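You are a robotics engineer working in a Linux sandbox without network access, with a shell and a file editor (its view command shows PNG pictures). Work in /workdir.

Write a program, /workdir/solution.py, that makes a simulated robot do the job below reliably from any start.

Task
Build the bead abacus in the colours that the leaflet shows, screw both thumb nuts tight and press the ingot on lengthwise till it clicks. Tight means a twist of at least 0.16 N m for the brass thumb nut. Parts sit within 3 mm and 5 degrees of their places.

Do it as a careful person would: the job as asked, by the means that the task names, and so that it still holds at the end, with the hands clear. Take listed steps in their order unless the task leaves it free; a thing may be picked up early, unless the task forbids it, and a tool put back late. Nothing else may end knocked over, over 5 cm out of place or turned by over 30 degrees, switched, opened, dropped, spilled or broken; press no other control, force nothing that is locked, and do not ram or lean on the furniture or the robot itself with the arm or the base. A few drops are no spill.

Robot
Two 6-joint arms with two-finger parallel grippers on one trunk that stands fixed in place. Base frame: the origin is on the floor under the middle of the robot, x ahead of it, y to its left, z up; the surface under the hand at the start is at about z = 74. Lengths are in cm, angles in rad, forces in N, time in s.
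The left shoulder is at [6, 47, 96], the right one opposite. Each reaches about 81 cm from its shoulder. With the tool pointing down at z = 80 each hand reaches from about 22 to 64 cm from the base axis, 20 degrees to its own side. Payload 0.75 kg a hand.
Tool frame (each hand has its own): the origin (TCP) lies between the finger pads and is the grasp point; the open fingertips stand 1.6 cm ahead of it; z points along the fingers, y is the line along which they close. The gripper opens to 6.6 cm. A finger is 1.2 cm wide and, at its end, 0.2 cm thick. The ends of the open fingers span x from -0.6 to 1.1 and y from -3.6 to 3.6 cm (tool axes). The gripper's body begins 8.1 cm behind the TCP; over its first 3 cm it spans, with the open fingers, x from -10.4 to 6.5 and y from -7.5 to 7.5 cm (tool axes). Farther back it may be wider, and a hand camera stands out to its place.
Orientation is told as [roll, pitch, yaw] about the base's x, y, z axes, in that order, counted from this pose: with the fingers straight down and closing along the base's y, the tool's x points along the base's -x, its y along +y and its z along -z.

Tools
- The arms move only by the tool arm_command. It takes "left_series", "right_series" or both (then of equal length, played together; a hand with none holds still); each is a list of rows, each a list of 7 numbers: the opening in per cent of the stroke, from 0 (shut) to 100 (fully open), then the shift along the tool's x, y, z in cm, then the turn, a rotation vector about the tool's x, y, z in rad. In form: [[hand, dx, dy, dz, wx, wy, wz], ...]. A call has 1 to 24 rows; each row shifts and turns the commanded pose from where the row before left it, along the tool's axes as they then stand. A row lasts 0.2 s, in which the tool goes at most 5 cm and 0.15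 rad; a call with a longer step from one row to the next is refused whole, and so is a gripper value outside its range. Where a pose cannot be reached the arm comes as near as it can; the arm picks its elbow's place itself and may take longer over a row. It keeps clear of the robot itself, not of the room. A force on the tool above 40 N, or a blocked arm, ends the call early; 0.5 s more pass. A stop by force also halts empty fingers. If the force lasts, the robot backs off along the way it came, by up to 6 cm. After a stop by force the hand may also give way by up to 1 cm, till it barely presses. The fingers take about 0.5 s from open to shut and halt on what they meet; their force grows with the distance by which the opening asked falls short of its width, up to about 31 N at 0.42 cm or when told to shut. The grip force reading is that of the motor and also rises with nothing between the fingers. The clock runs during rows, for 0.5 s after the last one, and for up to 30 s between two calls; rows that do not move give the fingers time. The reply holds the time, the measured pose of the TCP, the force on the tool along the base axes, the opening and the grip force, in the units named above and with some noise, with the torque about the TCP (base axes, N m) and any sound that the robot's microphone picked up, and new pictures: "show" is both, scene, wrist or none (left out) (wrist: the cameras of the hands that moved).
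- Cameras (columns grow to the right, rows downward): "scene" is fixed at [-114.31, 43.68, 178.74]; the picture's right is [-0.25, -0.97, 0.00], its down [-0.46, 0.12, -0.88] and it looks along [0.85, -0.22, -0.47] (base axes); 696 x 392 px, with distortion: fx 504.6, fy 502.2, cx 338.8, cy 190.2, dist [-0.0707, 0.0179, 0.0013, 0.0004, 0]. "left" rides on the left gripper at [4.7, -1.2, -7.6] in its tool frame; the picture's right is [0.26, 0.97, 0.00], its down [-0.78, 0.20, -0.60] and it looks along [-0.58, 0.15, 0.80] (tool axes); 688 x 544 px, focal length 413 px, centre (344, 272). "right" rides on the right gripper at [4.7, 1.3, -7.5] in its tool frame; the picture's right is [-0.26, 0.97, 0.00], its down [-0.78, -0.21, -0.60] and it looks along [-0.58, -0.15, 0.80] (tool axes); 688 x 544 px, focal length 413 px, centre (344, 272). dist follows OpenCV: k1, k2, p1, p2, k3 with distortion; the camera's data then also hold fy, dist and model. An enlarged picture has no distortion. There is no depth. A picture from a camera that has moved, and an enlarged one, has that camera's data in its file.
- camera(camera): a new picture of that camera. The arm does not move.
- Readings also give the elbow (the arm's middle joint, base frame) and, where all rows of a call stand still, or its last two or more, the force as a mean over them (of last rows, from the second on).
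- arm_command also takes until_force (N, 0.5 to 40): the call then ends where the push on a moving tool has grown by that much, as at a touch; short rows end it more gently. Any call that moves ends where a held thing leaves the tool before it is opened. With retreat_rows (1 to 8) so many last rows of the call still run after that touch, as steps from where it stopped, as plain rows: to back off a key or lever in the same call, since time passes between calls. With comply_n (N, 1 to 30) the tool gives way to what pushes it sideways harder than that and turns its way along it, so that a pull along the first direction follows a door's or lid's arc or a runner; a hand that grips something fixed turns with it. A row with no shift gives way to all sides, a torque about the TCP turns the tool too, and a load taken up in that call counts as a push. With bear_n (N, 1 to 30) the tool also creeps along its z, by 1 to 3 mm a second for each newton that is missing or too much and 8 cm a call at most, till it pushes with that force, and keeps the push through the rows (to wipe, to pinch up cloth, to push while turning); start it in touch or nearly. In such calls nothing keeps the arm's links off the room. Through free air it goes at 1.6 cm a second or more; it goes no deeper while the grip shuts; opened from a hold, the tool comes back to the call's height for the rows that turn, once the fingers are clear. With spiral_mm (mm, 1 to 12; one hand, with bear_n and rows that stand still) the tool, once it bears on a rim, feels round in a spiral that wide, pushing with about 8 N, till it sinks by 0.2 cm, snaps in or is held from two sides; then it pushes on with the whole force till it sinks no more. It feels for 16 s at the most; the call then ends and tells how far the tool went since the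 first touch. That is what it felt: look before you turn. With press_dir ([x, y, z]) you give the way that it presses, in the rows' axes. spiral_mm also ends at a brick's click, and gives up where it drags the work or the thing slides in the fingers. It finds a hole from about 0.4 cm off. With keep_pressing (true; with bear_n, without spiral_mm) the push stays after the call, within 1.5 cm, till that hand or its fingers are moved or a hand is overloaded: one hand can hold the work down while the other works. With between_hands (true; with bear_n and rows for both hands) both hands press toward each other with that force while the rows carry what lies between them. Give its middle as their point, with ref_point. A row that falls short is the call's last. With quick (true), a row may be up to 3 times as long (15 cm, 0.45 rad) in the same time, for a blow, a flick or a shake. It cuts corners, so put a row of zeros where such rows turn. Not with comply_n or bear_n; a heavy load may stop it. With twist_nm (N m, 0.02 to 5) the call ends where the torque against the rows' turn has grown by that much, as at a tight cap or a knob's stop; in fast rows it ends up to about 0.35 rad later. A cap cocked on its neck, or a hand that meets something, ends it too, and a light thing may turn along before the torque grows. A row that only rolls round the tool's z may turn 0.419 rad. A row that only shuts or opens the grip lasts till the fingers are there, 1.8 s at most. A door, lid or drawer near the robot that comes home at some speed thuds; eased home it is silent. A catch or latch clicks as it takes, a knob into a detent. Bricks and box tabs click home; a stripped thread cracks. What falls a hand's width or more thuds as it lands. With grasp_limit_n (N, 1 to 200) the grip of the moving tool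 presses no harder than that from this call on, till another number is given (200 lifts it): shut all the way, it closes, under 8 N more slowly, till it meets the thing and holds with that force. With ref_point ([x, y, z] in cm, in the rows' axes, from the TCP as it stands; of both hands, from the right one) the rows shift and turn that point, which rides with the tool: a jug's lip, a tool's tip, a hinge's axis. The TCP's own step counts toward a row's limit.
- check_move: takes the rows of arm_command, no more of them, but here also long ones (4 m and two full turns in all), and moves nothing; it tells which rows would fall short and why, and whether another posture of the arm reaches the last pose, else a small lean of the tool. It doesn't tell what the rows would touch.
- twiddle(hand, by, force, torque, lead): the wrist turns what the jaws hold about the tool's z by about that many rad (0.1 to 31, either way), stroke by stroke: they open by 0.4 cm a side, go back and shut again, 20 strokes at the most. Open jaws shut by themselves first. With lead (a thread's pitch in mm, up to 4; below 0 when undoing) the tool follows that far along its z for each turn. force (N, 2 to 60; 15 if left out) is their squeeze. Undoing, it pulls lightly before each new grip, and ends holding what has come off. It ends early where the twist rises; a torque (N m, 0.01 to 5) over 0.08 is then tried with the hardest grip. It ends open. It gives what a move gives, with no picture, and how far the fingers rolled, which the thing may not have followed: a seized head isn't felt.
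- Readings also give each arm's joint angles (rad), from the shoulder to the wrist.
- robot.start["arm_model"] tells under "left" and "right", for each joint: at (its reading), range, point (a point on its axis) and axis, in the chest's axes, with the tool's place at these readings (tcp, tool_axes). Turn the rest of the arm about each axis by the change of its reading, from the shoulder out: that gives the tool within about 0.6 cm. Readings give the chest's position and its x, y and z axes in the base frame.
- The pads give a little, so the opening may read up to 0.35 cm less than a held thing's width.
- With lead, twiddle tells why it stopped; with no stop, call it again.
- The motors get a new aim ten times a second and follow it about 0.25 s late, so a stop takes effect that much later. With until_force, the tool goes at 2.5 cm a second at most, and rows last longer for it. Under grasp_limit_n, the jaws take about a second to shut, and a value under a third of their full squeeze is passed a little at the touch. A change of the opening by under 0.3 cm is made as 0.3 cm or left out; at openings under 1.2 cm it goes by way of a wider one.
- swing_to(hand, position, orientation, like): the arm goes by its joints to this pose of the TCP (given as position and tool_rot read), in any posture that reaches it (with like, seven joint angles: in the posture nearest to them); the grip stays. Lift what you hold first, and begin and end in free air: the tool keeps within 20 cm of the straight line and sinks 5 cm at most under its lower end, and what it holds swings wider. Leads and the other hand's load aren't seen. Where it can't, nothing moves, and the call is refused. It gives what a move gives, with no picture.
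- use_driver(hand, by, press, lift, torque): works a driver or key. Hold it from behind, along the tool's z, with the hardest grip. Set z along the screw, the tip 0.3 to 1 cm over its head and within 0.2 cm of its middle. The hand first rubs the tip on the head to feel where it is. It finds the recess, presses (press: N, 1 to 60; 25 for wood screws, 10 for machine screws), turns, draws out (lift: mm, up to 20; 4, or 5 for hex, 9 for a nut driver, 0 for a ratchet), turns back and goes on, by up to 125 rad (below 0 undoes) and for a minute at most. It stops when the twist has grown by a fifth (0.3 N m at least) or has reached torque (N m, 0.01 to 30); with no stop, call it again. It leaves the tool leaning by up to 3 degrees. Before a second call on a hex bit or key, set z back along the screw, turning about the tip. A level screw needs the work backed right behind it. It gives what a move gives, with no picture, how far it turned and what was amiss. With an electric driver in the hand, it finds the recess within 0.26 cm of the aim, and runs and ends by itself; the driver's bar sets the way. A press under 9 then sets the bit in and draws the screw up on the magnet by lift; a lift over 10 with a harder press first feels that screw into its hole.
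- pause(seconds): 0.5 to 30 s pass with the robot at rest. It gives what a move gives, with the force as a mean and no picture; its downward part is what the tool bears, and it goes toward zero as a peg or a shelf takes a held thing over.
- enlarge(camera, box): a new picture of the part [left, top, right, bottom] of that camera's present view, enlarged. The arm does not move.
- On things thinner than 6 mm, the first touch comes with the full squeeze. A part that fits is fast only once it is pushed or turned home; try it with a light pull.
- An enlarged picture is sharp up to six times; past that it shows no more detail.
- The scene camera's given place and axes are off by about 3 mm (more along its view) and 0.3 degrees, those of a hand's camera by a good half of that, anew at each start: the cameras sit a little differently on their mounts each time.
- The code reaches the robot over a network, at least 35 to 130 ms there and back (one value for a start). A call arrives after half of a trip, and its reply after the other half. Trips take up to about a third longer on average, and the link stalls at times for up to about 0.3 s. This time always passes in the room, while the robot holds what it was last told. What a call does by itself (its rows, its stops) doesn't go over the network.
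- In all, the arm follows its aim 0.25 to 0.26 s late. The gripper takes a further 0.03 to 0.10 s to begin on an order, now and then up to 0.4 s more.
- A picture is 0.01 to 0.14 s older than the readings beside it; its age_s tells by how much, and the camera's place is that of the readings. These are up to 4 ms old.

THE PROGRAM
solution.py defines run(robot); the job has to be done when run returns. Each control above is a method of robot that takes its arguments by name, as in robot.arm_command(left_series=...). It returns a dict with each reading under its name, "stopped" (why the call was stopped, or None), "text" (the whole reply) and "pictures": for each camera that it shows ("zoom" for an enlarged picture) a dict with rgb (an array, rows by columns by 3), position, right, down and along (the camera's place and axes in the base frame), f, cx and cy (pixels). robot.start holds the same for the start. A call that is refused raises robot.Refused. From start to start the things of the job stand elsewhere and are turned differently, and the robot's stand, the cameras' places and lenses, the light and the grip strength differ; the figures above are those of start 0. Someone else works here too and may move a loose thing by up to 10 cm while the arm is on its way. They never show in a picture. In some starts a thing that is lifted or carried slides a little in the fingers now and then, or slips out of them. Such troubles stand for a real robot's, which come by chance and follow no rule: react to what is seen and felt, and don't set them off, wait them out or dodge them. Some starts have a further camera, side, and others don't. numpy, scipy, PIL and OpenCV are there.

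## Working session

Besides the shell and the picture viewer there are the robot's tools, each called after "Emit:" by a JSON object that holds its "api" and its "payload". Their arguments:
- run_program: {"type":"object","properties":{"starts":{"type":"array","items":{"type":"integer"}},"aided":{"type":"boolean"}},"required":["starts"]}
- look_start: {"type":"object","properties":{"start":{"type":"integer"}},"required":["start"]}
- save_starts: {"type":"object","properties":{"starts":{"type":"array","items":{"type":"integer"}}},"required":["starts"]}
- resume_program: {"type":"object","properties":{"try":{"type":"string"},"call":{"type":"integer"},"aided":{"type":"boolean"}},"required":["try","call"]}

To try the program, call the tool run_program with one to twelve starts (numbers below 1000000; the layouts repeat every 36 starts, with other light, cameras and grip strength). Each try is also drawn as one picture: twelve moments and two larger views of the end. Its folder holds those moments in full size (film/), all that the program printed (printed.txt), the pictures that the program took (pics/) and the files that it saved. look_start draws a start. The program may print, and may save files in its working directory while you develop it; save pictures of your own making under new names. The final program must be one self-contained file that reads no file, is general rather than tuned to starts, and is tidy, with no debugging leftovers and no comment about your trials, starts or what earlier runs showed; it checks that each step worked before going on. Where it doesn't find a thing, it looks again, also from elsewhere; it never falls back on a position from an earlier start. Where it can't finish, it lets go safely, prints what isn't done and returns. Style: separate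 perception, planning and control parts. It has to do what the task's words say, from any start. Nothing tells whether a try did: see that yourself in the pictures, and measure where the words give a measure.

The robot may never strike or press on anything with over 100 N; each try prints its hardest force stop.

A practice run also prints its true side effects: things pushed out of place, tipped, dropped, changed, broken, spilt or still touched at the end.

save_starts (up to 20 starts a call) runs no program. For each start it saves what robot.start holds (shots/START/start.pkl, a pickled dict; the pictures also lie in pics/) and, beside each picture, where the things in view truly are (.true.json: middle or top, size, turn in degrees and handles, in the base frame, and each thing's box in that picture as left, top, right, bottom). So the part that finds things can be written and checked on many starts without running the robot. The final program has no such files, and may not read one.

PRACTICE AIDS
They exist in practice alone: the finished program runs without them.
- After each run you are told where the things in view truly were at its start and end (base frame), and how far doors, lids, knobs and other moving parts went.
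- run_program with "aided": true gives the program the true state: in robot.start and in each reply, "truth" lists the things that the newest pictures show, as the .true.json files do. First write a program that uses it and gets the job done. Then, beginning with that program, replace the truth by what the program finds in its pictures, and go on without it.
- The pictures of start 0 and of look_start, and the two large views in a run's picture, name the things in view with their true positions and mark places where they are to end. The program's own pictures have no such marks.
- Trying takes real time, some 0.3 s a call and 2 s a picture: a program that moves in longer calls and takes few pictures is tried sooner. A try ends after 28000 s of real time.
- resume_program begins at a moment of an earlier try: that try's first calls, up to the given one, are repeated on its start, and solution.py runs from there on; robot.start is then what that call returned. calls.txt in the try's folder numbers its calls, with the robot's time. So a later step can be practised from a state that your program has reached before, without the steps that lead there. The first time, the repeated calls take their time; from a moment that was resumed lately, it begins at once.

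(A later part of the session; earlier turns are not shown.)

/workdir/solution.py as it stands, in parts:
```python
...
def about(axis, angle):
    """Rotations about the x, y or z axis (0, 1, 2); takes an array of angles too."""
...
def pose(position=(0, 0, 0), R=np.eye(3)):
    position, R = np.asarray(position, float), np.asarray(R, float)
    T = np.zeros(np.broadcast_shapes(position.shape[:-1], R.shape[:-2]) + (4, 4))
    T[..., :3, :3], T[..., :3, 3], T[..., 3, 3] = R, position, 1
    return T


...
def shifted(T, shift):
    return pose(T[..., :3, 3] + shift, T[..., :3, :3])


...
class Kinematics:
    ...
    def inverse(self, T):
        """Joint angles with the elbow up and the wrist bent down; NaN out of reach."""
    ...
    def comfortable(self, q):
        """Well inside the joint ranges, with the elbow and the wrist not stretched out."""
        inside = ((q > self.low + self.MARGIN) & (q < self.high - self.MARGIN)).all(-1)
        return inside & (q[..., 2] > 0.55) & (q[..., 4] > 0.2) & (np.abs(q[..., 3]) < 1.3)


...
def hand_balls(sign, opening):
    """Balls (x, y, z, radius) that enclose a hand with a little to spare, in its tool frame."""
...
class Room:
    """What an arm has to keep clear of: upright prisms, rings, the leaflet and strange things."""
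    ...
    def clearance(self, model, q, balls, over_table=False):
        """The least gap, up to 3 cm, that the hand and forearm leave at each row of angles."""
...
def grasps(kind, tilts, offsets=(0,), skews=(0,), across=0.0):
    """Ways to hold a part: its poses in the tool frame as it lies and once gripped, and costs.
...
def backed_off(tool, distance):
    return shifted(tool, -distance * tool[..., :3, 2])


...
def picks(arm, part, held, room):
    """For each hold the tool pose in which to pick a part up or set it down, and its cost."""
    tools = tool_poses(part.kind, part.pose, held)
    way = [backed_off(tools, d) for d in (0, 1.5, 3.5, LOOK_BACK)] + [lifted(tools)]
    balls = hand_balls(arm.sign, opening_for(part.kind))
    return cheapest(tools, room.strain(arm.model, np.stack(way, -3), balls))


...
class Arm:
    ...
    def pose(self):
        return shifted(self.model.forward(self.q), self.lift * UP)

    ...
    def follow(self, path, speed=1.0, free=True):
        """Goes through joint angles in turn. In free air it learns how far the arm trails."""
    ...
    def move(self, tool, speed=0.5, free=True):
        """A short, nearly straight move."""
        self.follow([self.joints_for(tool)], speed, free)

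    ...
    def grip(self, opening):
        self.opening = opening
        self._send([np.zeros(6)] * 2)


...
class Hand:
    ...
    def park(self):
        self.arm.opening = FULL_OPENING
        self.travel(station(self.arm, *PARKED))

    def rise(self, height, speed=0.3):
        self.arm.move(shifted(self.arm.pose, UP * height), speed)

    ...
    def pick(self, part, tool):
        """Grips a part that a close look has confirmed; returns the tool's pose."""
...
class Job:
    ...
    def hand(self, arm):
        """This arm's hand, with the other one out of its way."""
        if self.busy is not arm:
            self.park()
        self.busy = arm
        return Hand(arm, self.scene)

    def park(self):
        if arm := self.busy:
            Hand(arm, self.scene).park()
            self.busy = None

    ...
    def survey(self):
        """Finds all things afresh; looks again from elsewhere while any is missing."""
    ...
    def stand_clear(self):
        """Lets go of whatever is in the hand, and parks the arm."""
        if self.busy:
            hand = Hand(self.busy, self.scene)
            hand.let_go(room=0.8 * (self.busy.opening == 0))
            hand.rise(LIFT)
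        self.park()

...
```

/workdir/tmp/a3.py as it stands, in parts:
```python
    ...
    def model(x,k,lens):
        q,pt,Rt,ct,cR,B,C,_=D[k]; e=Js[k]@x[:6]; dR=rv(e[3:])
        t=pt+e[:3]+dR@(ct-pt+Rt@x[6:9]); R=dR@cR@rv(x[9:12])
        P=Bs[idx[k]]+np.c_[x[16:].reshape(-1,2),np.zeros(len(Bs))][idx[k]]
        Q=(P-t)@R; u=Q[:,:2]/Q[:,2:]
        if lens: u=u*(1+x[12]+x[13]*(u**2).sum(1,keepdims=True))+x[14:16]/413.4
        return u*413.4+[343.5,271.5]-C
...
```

```bash
cd /workdir && cat src/i_hand.py
```

```text
# ---------------------------------------------------------------- control: handling the parts

TIGHT = 0.16            # N m, the least twist on a nut
PITCH = 0.1             # of the studs' thread
THREAD = 0.6            # how far a nut goes down its stud till it meets the rail
SNAP_FORCE = 28.0       # N, the hardest push on the ingot


class Hand:
    """What one arm does with the parts. Every action checks its outcome or raises a Setback."""

    def __init__(self, arm, scene, rings=()):
        self.arm, self.scene = arm, scene
        self.rings = rings          # the room that the other arm takes, if it isn't parked
        self.held = None            # the part in the fingers, with its pose in the tool frame

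    def travel(self, tool):
        arm, scene = self.arm, self.scene
        balls = hand_balls(arm.sign, max(arm.opening, arm.width))
        if self.held:
            balls = np.vstack([balls, part_balls(self.held.kind, self.held.pose)])
        heavy = self.held is not None and self.held.kind == "foot"
        room = Room(scene, without=scene.foot if heavy else None, rings=self.rings)
        way = room.route(arm.model, arm.q, arm.joints_for(tool), balls)
        if way is None:
            raise Setback(f"the {arm.side} arm has no clear way")
        arm.follow(way, speed=0.35 if heavy else 0.8 if self.held else 1.0)

    def park(self):
        self.arm.opening = FULL_OPENING
        self.travel(station(self.arm, *PARKED))

    def rise(self, height, speed=0.3):
        self.arm.move(shifted(self.arm.pose, UP * height), speed)

    def settle(self, tool, point, heights):
        """Brings a point of the tool near its place, within the given heights above it."""
        for _ in range(4):
            self.arm.move(tool, speed=0.25)
            miss = apply(self.arm.pose, point) - apply(tool, point)
            if norm(miss[:2]) < 0.45 and heights[0] < miss[2] < heights[1]:
                return
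            if miss[2] > 0.8:
                break
        if norm(miss) > 0.7:
            raise Setback(f"the {self.arm.side} hand doesn't get to where it should")

    def close_on(self, kind):
        self.arm.grip(0.0)
        if abs(self.arm.width - grip_width(kind)) > 0.35:
            raise Setback(f"the fingers didn't close on the {kind}")

    def let_go(self, room=0.8):
        self.arm.relax()
        self.arm.grip(min(self.arm.width + room, FULL_OPENING))
        self.held = None

    # picking up and setting down

    def perform(self, task):
        """Carries out a task; if it fails with the part in hand, puts that back first."""
        unladen, origin = self.arm.bias, None
        try:
            origin = self.pick(task.part, task.tool)
            self.arm.move(lifted(origin), speed=0.2)
            if task.slot:
                self.fit(task.slot)
            else:
                self.set_down(task.drop, unladen)
                task.part.pose = task.goal
                self.scene.parts += [task.part] * (task.part is not self.scene.foot)
        except Lost:
            raise
        except Setback:
            if origin is None:
                self.scene.misses.append(task.tool)
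            elif self.held and self.arm.width > 0.3:
                self.rise(2.0)
                self.set_down(origin, unladen)
            raise

    def refasten(self, task):
        """Grips a part that already stands on its pin, and fastens it."""
        self.pick(task.part, task.tool)
        self.finish(task.slot, self.scene.foot.pose, standing=task.part.pose)

    def look_at(self, part):
        """A part's exact pose, or None. The look also shows how high the hand truly is."""
        arm, scene = self.arm, self.scene
        if part is scene.foot:
            return locate_foot(arm.view(), scene, part.pose)
        shot = arm.snapshot()
        if (excess := excess_height(arm.view_of(*shot, arm.lift), scene, part)) is not None:
            arm.level(excess)
        return locate_part(arm.view_of(*shot, arm.lift), scene, part)

    def pick(self, part, tool):
        """Grips a part that a close look has confirmed; returns the tool's pose."""
        arm, scene = self.arm, self.scene
        held = inv(tool) @ part.pose
        arm.opening, arm.sounds = opening_for(part.kind), ""
        self.travel(backed_off(tool, LOOK_BACK))
        if (found := self.look_at(part)) is None:
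            raise Setback(f"the {part.kind} part isn't where it was")
        tool = upright(*found[:3, 3], yaw_of(found)) @ inv(held)
        arm.move(backed_off(tool, 2.2))
        self.settle(tool, (0, 0, 1), heights=(-0.4, 0.15))
        arm.aim(tool, (0, 0, 1), tolerance=(0.15, 0.03))
        self.close_on(part.kind)
        if part.kind in BARS:               # one that lies askew swings into line with the fingers
            grip = pose(apply(arm.pose, (0, 0, 1)))
            found = grip @ upright(0, 0, 0, wrap(yaw_of(tool) - yaw_of(found), np.pi)) @ inv(grip) @ found
        held = inv(arm.pose) @ found
        held[1, 3] = 0.0
        self.held = Part(part.kind, held)
        if part is not scene.foot:
            with suppress(Setback):         # the grip's width has confirmed it already
                self.measure_hold(arm.view())
        scene.parts = [other for other in scene.parts if other is not part]
        return arm.pose

    def set_down(self, tool, unladen):
        """The last bit goes by the command that suits an empty hand, so the table takes the load."""
        arm = self.arm
        self.travel(lifted(tool))
        arm.move(shifted(tool, 1.3 * UP), speed=0.2)
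        if self.held.kind == "foot":
            arm.bias = unladen
        arm.move(tool, speed=0.1, free=False)
        if arm.width < 0.3:
            raise Setback(f"the {self.held.kind} part was lost on the way")
        self.let_go(room=1.5)
        arm.move(backed_off(arm.pose, LOOK_BACK), speed=0.3)

    # putting parts on the pins

    def measure_hold(self, view):
        held = locate_held(view, self.arm.pose, self.held)
        if held is None:
            raise Setback(f"the {self.held.kind} part doesn't show between the fingers")
        self.held.pose = held

    def measure_foot(self, view, expected, reach):
        """The foot's pose in this view, past the held part."""
        held = (SHAPES[self.held.kind], self.arm.pose @ self.held.pose)
        foot = locate_foot(view, self.scene, expected, [held], reach)
        if foot is not None:
            self.scene.place_foot(foot)
        return foot

    def height_in(self, foot):
        """How high the held part's underside is in the foot."""
        return (inv(foot) @ self.arm.pose @ self.held.pose)[2, 3]

    def fit(self, slot):
        arm, scene, tried = self.arm, self.scene, []
        for _ in range(4):
            (tool,), (cost,) = fittings(arm, slot, self.held.pose[None], Room(scene))
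            sighting = plan_sighting(arm, scene, slot, tool, self.held.pose, tried)
            if cost == np.inf or sighting is None:
                break
            tried.append(sighting)
            self.travel(sighting)
            view = arm.view()
            self.measure_hold(view)
            foot = self.measure_foot(view, scene.foot.pose, reach=2)
            if foot is None and len(tried) > 1:
                raise Setback("the foot isn't where it was")
            if foot is not None and (foot := self.thread(slot, foot)) is not None:
                return self.finish(slot, foot)
            scene.misses.append(tool)
        raise Setback(f"the {slot.kind} part doesn't go on its pin")

    def thread(self, slot, foot):
        """Lowers the held part over its pin's tip. Returns the foot's pose, or None after a miss."""
        arm, tip = self.arm, tip_of(slot)

        def goal(height):
            return over_pin(slot, foot, height, arm.pose, self.held.pose)

        arm.move(goal(max(tip + 1.5, 18.3)))
        self.settle(goal(tip + 0.65), self.held.pose[:3, 3], heights=(-0.35, 0.5))
        view = arm.view()
        self.measure_hold(view)
        closer = self.measure_foot(view, foot, reach=0) if slot.kind in ROUND else None
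        foot = foot if closer is None else closer
        point = self.held.pose[:3, 3]
        arm.aim(goal(tip), point, tolerance=(0.08, 0.1 if slot.kind in ROUND else 0.012), sinking=True)
        depth, enough = {"nut": (0.6, None), "ingot": (0.8, 0.35)}.get(slot.kind, (1.0, 0.45))
        short = arm.sink(self.height_in(foot) - tip + depth, point)
        if slot.kind == "nut":
            threaded = self.start_nut(foot, touching=short > 0.2)
        else:
            self.measure_hold(arm.view())
            threaded = self.height_in(foot) < tip - enough
        if not threaded:
            self.rise(2.0)
        return foot if threaded else None

    def finish(self, slot, foot, standing=None):
        """Takes a threaded part home, fastens it if it is one to be fastened, and withdraws.

        `standing` is the pose of a part that was found on its pin, rather than just put there.
        """
        arm = self.arm
        if slot.kind == "nut":
            self.held = None
            gap = THREAD if standing is None else standing[2, 3] - self.scene.table - RAIL_TOP
            with Hand(arm.partner, self.scene, swept_rings(arm.model, arm.q)).steadying():
                self.screw((self.scene.table + foot[2, 3]) / 2 + RAIL_TOP, gap, counted=standing is None)
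        elif slot.kind == "ingot":
            self.snap(foot)
        elif slot.kind in BARS:
            self.slide_down(slot, foot)
        else:
            arm.sink(max(self.height_in(foot) - release_height(slot), 0.0))
        self.let_go()
        self.scene.mounted.append(slot)
        self.withdraw()

    def withdraw(self):
        """Straight up, till the fingertips are above the abacus."""
        height = self.scene.table + RAIL_TOP + 5.5 - self.arm.pose[2, 3]
        for _ in range(steps := int(np.ceil(height / 5))):
            self.rise(height / steps)

    def slide_down(self, slot, foot):
        seat, point = release_height(slot), self.held.pose[:3, 3]
        for _ in range(12):
            if self.height_in(foot) < seat + 0.25:
                return
            goal = over_pin(slot, foot, max(self.height_in(foot) - 1.2, seat), self.arm.pose, self.held.pose)
            self.arm.move(goal, speed=0.1, free=False)
            self.arm.aim(goal, point, tolerance=(0.15, 0.015))
        self.rise(tip_of(slot) - self.height_in(foot))
        raise Setback(f"the {slot.kind} sticks on the way down")

    def snap(self, foot):
        """Sets the threaded ingot lengthwise, and presses harder and harder till it clicks."""
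        arm = self.arm
        skew, self.held = wrap(yaw_of(inv(foot) @ arm.pose @ self.held.pose), np.pi), None
        if abs(skew) > 0.02:
            arm.roll(skew, per_row=0.1)
        for _ in range(3):
            over = arm.pose[:2, 3]
            for _ in range(12):
                arm.press(3.5, over)
                if "snap" in arm.sounds or "click" in arm.sounds:
                    print("The ingot has clicked.")
                    return
                if arm.push > SNAP_FORCE:
                    break
            self.let_go()                   # the fingers may have slid down on to the rail
            self.rise(0.5)
            self.close_on("ingot")
        raise Setback("the ingot doesn't click")

    # screwing

    def start_nut(self, foot, touching):
        """Gives the nut a first turn, and tries with a light pull whether its thread has caught."""
        arm = self.arm
        nut, self.held = self.held, None
        if not touching:
            arm.sink(0.5)
        arm.roll(0.7, per_row=0.15)
        seat = arm.pose[2, 3]
        arm.sink(-0.7)
        before, height = arm.view(), arm.pose[2, 3]
        in_hand = (SHAPES["nut"], arm.pose @ nut.pose)

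        def takes_abacus_along(rise):
            for pull in (1.0, 1.2, 1.4, 1.6, 1.8):
                if arm.pose[2, 3] < height + rise:
                    arm.sink(-pull)
            return not stayed_put(before, arm.view(), self.scene.shape_of(self.scene.foot), foot, in_hand)

        caught = takes_abacus_along(0.7) or takes_abacus_along(1.5)
        for _ in range(2):
            if caught and arm.pose[2, 3] > seat + 0.15:
                arm.sink(arm.pose[2, 3] - seat + 0.3)
        self.held = nut
        return caught

    def release_nut(self):
        with suppress(Lost):
            self.arm.relax()
        self.arm.grip(opening_for("nut"))

    def take_nut(self, place, height, grip):
        """Winds the open hand back and grips the nut on its stud, at the tool's point `grip`.

        Two looks from opposite sides cancel the camera's errors.
        """
        arm, aside = self.arm, []

        def over_nut(point):
            return pose([*place, height + 1.05], tool_axes(yaw_of(arm.pose) + np.pi)) @ inv(pose(point))

        self.release_nut()
        arm.aim(over_nut((0, 0, 1)), (0, 0, 1), tolerance=(0.45, 0.2))
        for roll in (STROKE[0] + np.pi, STROKE[0]):
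            arm.roll(roll - arm.rolled, per_row=0.38)
            if (seen := locate_nut(arm.view(), upright(*place, height))) is not None:
                aside.append(seen[:2, 3] - apply(arm.pose, (0, 0, 1))[:2])
        if not aside:
            raise Setback("the nut doesn't show on its stud")
        place = apply(arm.pose, (0, 0, 1))[:2] + np.mean(aside, 0)
        tool = over_nut(grip)
        if lean_of(arm.pose) > 0.03 or abs(arm.pose[2, 3] - tool[2, 3]) > 0.15:
            self.settle(tool, grip, heights=(-0.15, 0.15))
        arm.aim(tool, grip, tolerance=(0.08, 0.2))
        self.close_on("nut")

    @contextmanager
    def steadying(self):
        """Holds the rail's free end, so that the abacus can't turn along with the other hand."""
        arm = self.arm
        tool, cost = steadying(arm, Room(self.scene, rings=self.rings))
        if cost == np.inf:
            raise Setback("the other hand can't get at the abacus")
        arm.opening = opening_for("rail") + 0.8
        self.travel(backed_off(tool, LOOK_BACK))
        if (foot := self.look_at(self.scene.foot)) is not None:
            grip = inv(self.scene.foot.pose) @ tool
            self.scene.place_foot(foot)
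            tool = self.scene.foot.pose @ grip
        try:
            arm.move(backed_off(tool, 2.2))
            self.settle(tool, (0, 0, 1), heights=(-0.3, 0.25))
            arm.aim(tool, (0, 0, 1), tolerance=(0.2, 0.04))
            self.close_on("rail")
            arm.relax()
            yield
        finally:
            arm.grip(opening_for("rail") + 0.8)
            arm.move(backed_off(tool, LOOK_BACK), speed=0.3)
            self.park()

    def screw(self, rail_top, gap, counted):
        """Turns the gripped nut down, stroke by stroke, till it is tight.

        It stands `gap` above the rail. If that is `counted` from the thread's start, the twist
        need not be watched before the last bit.
        """
        arm, margin, resisted, first_gap = self.arm, 0.05, False, gap
        place = apply(arm.pose, (0, 0, 1))[:2]
        for stroke in range(20):
            free_turn = counted * (2 * np.pi * gap / PITCH - 0.9)
            watched = free_turn < 0.3
            grip = (PAD_MIDDLE * watched, 0, 1)
            if stroke or watched:
                self.take_nut(place, rail_top + max(gap, 0.0), grip)
            place, start, resisted_before, resisted = apply(arm.pose, grip)[:2], arm.rolled, resisted, False
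            with suppress(Lost):
                if watched:
                    resisted = arm.twist_up(TIGHT + margin, grip)
                else:
                    arm.roll(min(free_turn, STROKE[1] - start), per_row=0.25)
            gap -= PITCH * (arm.rolled - start) / (2 * np.pi)
            if resisted and (resisted_before or counted and gap < 0):
                turns = (first_gap - gap) / PITCH
                print(f"A nut is tight at {TIGHT + margin:.3f} N m after {turns:.2f} turns.")
                return self.release_nut()
            if gap < -PITCH / 4 and not resisted:
                margin = max(0.7 * margin, 0.015)       # the fingers slip short of that twist
        raise Setback("the nut doesn't come tight")
```

```bash
cd /workdir && cat src/h_arm.py
```

```text
# ---------------------------------------------------------------- control: one arm


class Setback(Exception):
    """A step did not go as it should; it may be tried again after a fresh look."""


class Lost(Setback):
    """A part has slipped out of the fingers."""


class Resisted(Setback):
    """A turn has ended at the twist that was asked for."""


class Arm:
    """Drives one arm by its joints, allowing for their offsets, sag and friction."""
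    PLAY = np.array([0.0055, 0.0113, 0.0072, 0.003, 0.001, 0.0055])     # half the friction band
    LEARNING = np.array([0.4, 0.6, 0.4, 0.3, 0.3, 0.3])
    STIFFNESS = np.array([130.0, 260.0, 230.0, 60.0, 80.0, 15.0])       # N m per rad
    SAG = 1e-4 * np.array([[0, 6.7, 0, 0, 0, 0], [0, 2.7, 3.2, 0, 0, 0], [0, 1.3, 1.7, 0, 3.0, 0]])
    ROW_SHIFT, ROW_TURN = 4.4, 0.135

    def __init__(self, robot, side):
        self.robot, self.side, self.partner = robot, side, None
        self.sign = 1 if side == "left" else -1
        self.model = Kinematics(robot.start, side)
        self.reply = robot.start
        self.offsets = np.zeros(6)          # true joint angles minus their readings
        self.bias = np.zeros(6)             # how far they trail beyond sag and friction
        self.lift = 0.0                     # how much higher the hand is in close work than they tell
        self.levellings = 0                 # how many looks that rests on
        self.command = self._command_for(self.q)
        self.opening = FULL_OPENING
        self.first_picture = robot.start["pictures"][side]
        self.told_mount = inv(self.told_pose) @ camera_frame(self.first_picture)
        self.mount = self.told_mount        # the camera in the tool frame
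        self.sounds = ""

    # readings

    @property
    def told_pose(self):
        R = Rotation.from_euler("xyz", self.reply[self.side + "_tool_rot"]).as_matrix()
        return pose(self.reply[self.side + "_position"], R @ DOWN)

    @property
    def reading(self):
        listed = np.array(self.reply[self.side + "_joint angles"])[Kinematics.JOINTS]
        return self._joints_at(self.told_pose, listed)

    def _joints_at(self, T, about_these):
        exact = self.model.inverse(T)
        return exact if np.all(np.abs(exact - about_these) < 0.05) else about_these

    @property
    def q(self):
        return self.reading + self.offsets

    @property
    def pose(self):
        return shifted(self.model.forward(self.q), self.lift * UP)

    @property
    def width(self):
        return self.reply[self.side + "_gripper_width"]

    @property
    def push(self):
        """How hard the tool is pushed upward."""
        return self.reply.get(self.side + "_mean force", self.reply[self.side + "_wrist_force"])[2]

    def snapshot(self):
        """A picture from this hand with the joint readings that belong to it."""
        picture = self.robot.camera(camera=self.side)["pictures"][self.side]
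        return picture, self._joints_at(camera_frame(picture) @ inv(self.told_mount), self.reading)

    def view_of(self, picture, readings, lift=0.0):
        tool = shifted(self.model.forward(readings + self.offsets), lift * UP)
        return View(picture, tool @ self.mount, [(finger_shape(self.width), tool)])

    def view(self):
        return self.view_of(*self.snapshot(), self.lift)

    def level(self, excess):
        """Corrects the hand's height after a look in which things seemed by `excess` too high."""
        self.levellings += 1
        self.lift -= excess / min(self.levellings + 0.4, 5.0)

    # commands

    def _call(self, name, **arguments):
        try:
            self.reply = getattr(self.robot, name)(**arguments)
        except self.robot.Refused as refusal:
            raise Setback(f"a move of the {self.side} arm was refused: {refusal}") from None
        self.sounds += "".join(line for line in self.reply["text"].splitlines()
                               if line.startswith("heard"))
        stop = self.reply["stopped"]
        if stop or "out of reach" in self.reply["text"]:
            self.command = self._command_for(self.q)
        if stop:
            if "left the tool" in stop:
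                raise Lost(f"a part slipped out of the {self.side} hand")
            raise (Resisted if "torque grew" in stop else Setback)(f"the {self.side} arm was {stop}")

    def _send(self, steps, **options):
        """Plays rows of [shift, turn]."""
        percent = float(np.clip(100 * self.opening / FULL_OPENING, 0, 100))
        rows = [[percent, *map(float, step)] for step in steps]
        for first in range(0, len(rows), 24):
            self._call("arm_command", **{self.side + "_series": rows[first:first + 24]}, **options)

    def _rows(self, commands):
        """The shifts and turns that lead from each of these joint commands to the next."""
        T = self.model.forward(commands)
        step = inv(T[:-1]) @ T[1:]
        return np.hstack([step[:, :3, 3], rotation_vector(step[:, :3, :3])])

    def _steps(self, start, end, speed):
        """Rows that take the commanded joints evenly from start to end, easing in and out."""
        def between(shares):
            return self._rows(start + np.outer(shares, end - start))

        probe = between(np.linspace(0, 1, 17))
        rows = 16 / speed * max(norm(probe[:, :3], axis=1).max() / self.ROW_SHIFT,
                                norm(probe[:, 3:], axis=1).max() / self.ROW_TURN)
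        sizes = [1.0] if rows < 0.4 else [0.5, *[1.0] * int(np.ceil(max(rows - 1.3, 0))), 0.55, 0.25]
        return list(between(np.append(0, np.cumsum(sizes)) / np.sum(sizes)))

    def _drive(self, commands, speed, rest=1):
        steps = []
        for command in commands:
            steps += self._steps(self.command, command, speed)
            self.command = command
        self._send(steps + [np.zeros(6)] * rest)

    def _command_for(self, q, way=0):
        """The command that brings the joints to q when they come from the given directions."""
        elbow, wrist, tool = self.model.links(q)
        outward = about(2, q[0] * self.model.signs[0])[:, 0]
        levers = np.diff([self.model.shoulder, elbow, wrist, tool[:3, 3]], axis=0) @ outward
        return q - self.offsets - levers @ self.SAG + self.bias + self.PLAY * way

    def follow(self, path, speed=1.0, free=True):
        """Goes through joint angles in turn. In free air it learns how far the arm trails."""
        previous, command, commands = self.q, self.command, []
        for q in path:
            way = np.sign(q - previous) * (np.abs(q - previous) > 0.0015)
            command = np.where(way != 0, self._command_for(q, way), command)
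            commands.append(command)
            before, previous = previous, q
        self._drive(commands, speed)
        if free:
            moved = (self.q - before) * way > 0.001
            self.bias = self.bias + np.where(moved, self.LEARNING * np.clip(q - self.q, -0.015, 0.015),
                                             0.002 * way)

    def joints_for(self, tool):
        q = self.model.inverse(shifted(tool, -self.lift * UP))
        command = self._command_for(q)
        if not np.all((command > self.model.low) & (command < self.model.high)):
            raise Setback(f"a pose is out of the {self.side} arm's reach")
        return q

    def move(self, tool, speed=0.5, free=True):
        """A short, nearly straight move."""
        self.follow([self.joints_for(tool)], speed, free)

    def swing(self, tool):
        """A move by the robot's own planner, which also puts the command beyond doubt."""
        command = self._command_for(self.joints_for(tool))
        T = self.model.forward(command)
        self._call("swing_to", hand=self.side, position=T[:3, 3].tolist(),
                   orientation=Rotation.from_matrix(T[:3, :3] @ DOWN).as_euler("xyz").tolist(),
                   like=np.insert(command, 2, 0.0).tolist())
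        self.command = command

    def aim(self, goal, point, tolerance, sinking=False):
        """Sets a point of the tool over its place in the goal pose, and the tool's yaw as well.

        Only the wrist moves, whose joints stick least. With `sinking` it allows for the
        sideways drift of `sink`. Returns how far off the point stays.
        """
        for tries_left in range(8, -1, -1):
            J = self.model.jacobian(self.q, point)
            miss = apply(goal, point) - apply(self.pose, point)
            miss = miss[:2] - sinking * J[:2, 1] / J[2, 1] * miss[2]
            turn = rotation_vector(goal[:3, :3] @ self.pose[:3, :3].T)[2]
            off = np.hypot(norm(miss), tolerance[0] / tolerance[1] * turn)
            if off < tolerance[0] or not tries_left:
                return off
            step = np.clip(np.linalg.solve(J[[0, 1, 5], 3:], [*miss, turn]), -0.1, 0.1)
            self.follow([self.q + np.append([0, 0, 0], step)])

    def sink(self, depth, point=(0, 0, 0)):
        """Lowers a point of the tool by the shoulder alone, so that no other joint can stray.

        Returns by how much it fell short.
        """
        step, goal = -depth / self.model.jacobian(self.q, point)[2, 1], self.pose[2, 3] - depth
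        self.follow([self.q + step * np.eye(6)[1]], speed=0.15, free=False)
        return self.pose[2, 3] - goal

    def press(self, force, over):
        """Presses down by `force` more, and steers the TCP back over the given place."""
        J = self.model.jacobian(self.q)
        steer = np.linalg.solve(J, [*(over - self.pose[:2, 3]), 0, 0, 0, 0])
        self._drive([self.command - force * J[2] / 100 / self.STIFFNESS + 0.7 * steer], 0.15, rest=2)

    def relax(self):
        """Stops pushing and twisting: the command goes to where the arm is."""
        resting = self._command_for(self.q)
        strained = np.abs(self.command - resting) > self.PLAY + 0.006
        if strained.any():
            self._drive([np.where(strained, resting, self.command)], 0.3, rest=0)

    def roll(self, angle, per_row):
        """Turns the tool about its z axis."""
        rows = int(abs(angle) / per_row) + 1
        self.command = self.command + np.eye(6)[5] * self.model.signs * angle
        self._send([[0, 0, 0, 0, 0, angle / rows]] * rows + [np.zeros(6)])

    def twist_up(self, torque, point):
        """Half a turn about a point of the tool, or less. Returns whether the twist rose to `torque`."""
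        change = np.outer(np.arange(24) * self.ROW_TURN, np.eye(6)[5] * self.model.signs)
        stray = (self.model.forward(self.q + change) - self.pose)[:, :2] @ np.append(point, 1)
        change[:, 3:5] = -stray @ inv(self.model.jacobian(self.q, point)[:2, 3:5]).T
        rows, self.command = self._rows(self.command + change), self.command + change[-1]
        try:
            self._send([*rows, np.zeros(6)], twist_nm=torque)
        except Resisted:
            return True
        return False

    @property
    def rolled(self):
        """How far the wrist is turned about the tool's z axis from the middle of its range."""
        return self.reading[5] * self.model.signs[5]

    def grip(self, opening):
        self.opening = opening
        self._send([np.zeros(6)] * 2)
```

```bash
cd /workdir && cp solution.py snap/final_v3a.py && cat > tmp/stage.py <<'EOF'
# practice only: on start 10 first stand both bars on edge, then do the normal job
import numpy as np
def say(*a): print(*a,file=out,flush=True)
normal=S.Job.attempt; done=[abs(tap.start['left_position'][0]-34.83)>.03 or abs(tap.start['left_position'][1]-23.13)>.03]
def stage(job):
    job.survey(); sc=job.scene
    for part in [p for p in sc.parts if p.kind in S.BARS]:
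        try:
            best=None
            for tl in ((0,),(-25,0,20,35)):
                held=S.grasps(part.kind,tl)[0]
                for arm in job.arms:
                    tools,c=S.picks(arm,part,held,S.Room(sc,part))
                    if c.min()<np.inf and (best is None or c.min()<best[0]): best=(c.min(),arm,tools[c.argmin()])
                if best: break
            if not best: continue
            _,arm,tool=best; hand=job.hand(arm); hand.pick(part,tool); hand.rise(7); ok=False
            for ang in (1.25,-1.25,1.0,-1.0):
                T=S.shifted(arm.pose@S.pose(R=S.about(0,ang)),[0,0,1.5]); q=arm.model.inverse(T)
                if arm.model.comfortable(q) and np.abs(q-arm.q).max()<1.7 and S.Room(sc).clearance(arm.model,np.linspace(arm.q,q,8),S.hand_balls(arm.sign,4),True).min()>0: ok=True; break
            back=arm.q
            if ok: arm.move(T,.4)
            arm.grip(5.5); arm.move(S.backed_off(arm.pose,4)); hand.rise(3); arm.follow([back]); hand.held=None; hand.rise(3); say('STAGED',part.kind,ok,ang)
        except S.Setback as e:
            say('setback',e); job.stand_clear()
    job.park()
def attempt(job):
    if not done[0]: done[0]=True; stage(job)
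    return normal(job)
S.Job.attempt=attempt
EOF
PATCH=tmp/stage.py python3 dev/build.py dev; python3 -c "
for s in [18037,49733,37863,57664,26185,10,65526,69129,72732,76334,79936,83527]: print(s,s%36,end='; ')"; df -h /workdir | tail -1
```

```text
/workdir/snap/27_024848.py
18037 1; 49733 17; 37863 27; 57664 28; 26185 13; 10 10; 65526 6; 69129 9; 72732 12; 76334 14; 79936 16; 83527 7; /dev/vda        252G   14G   68G  17% /
```

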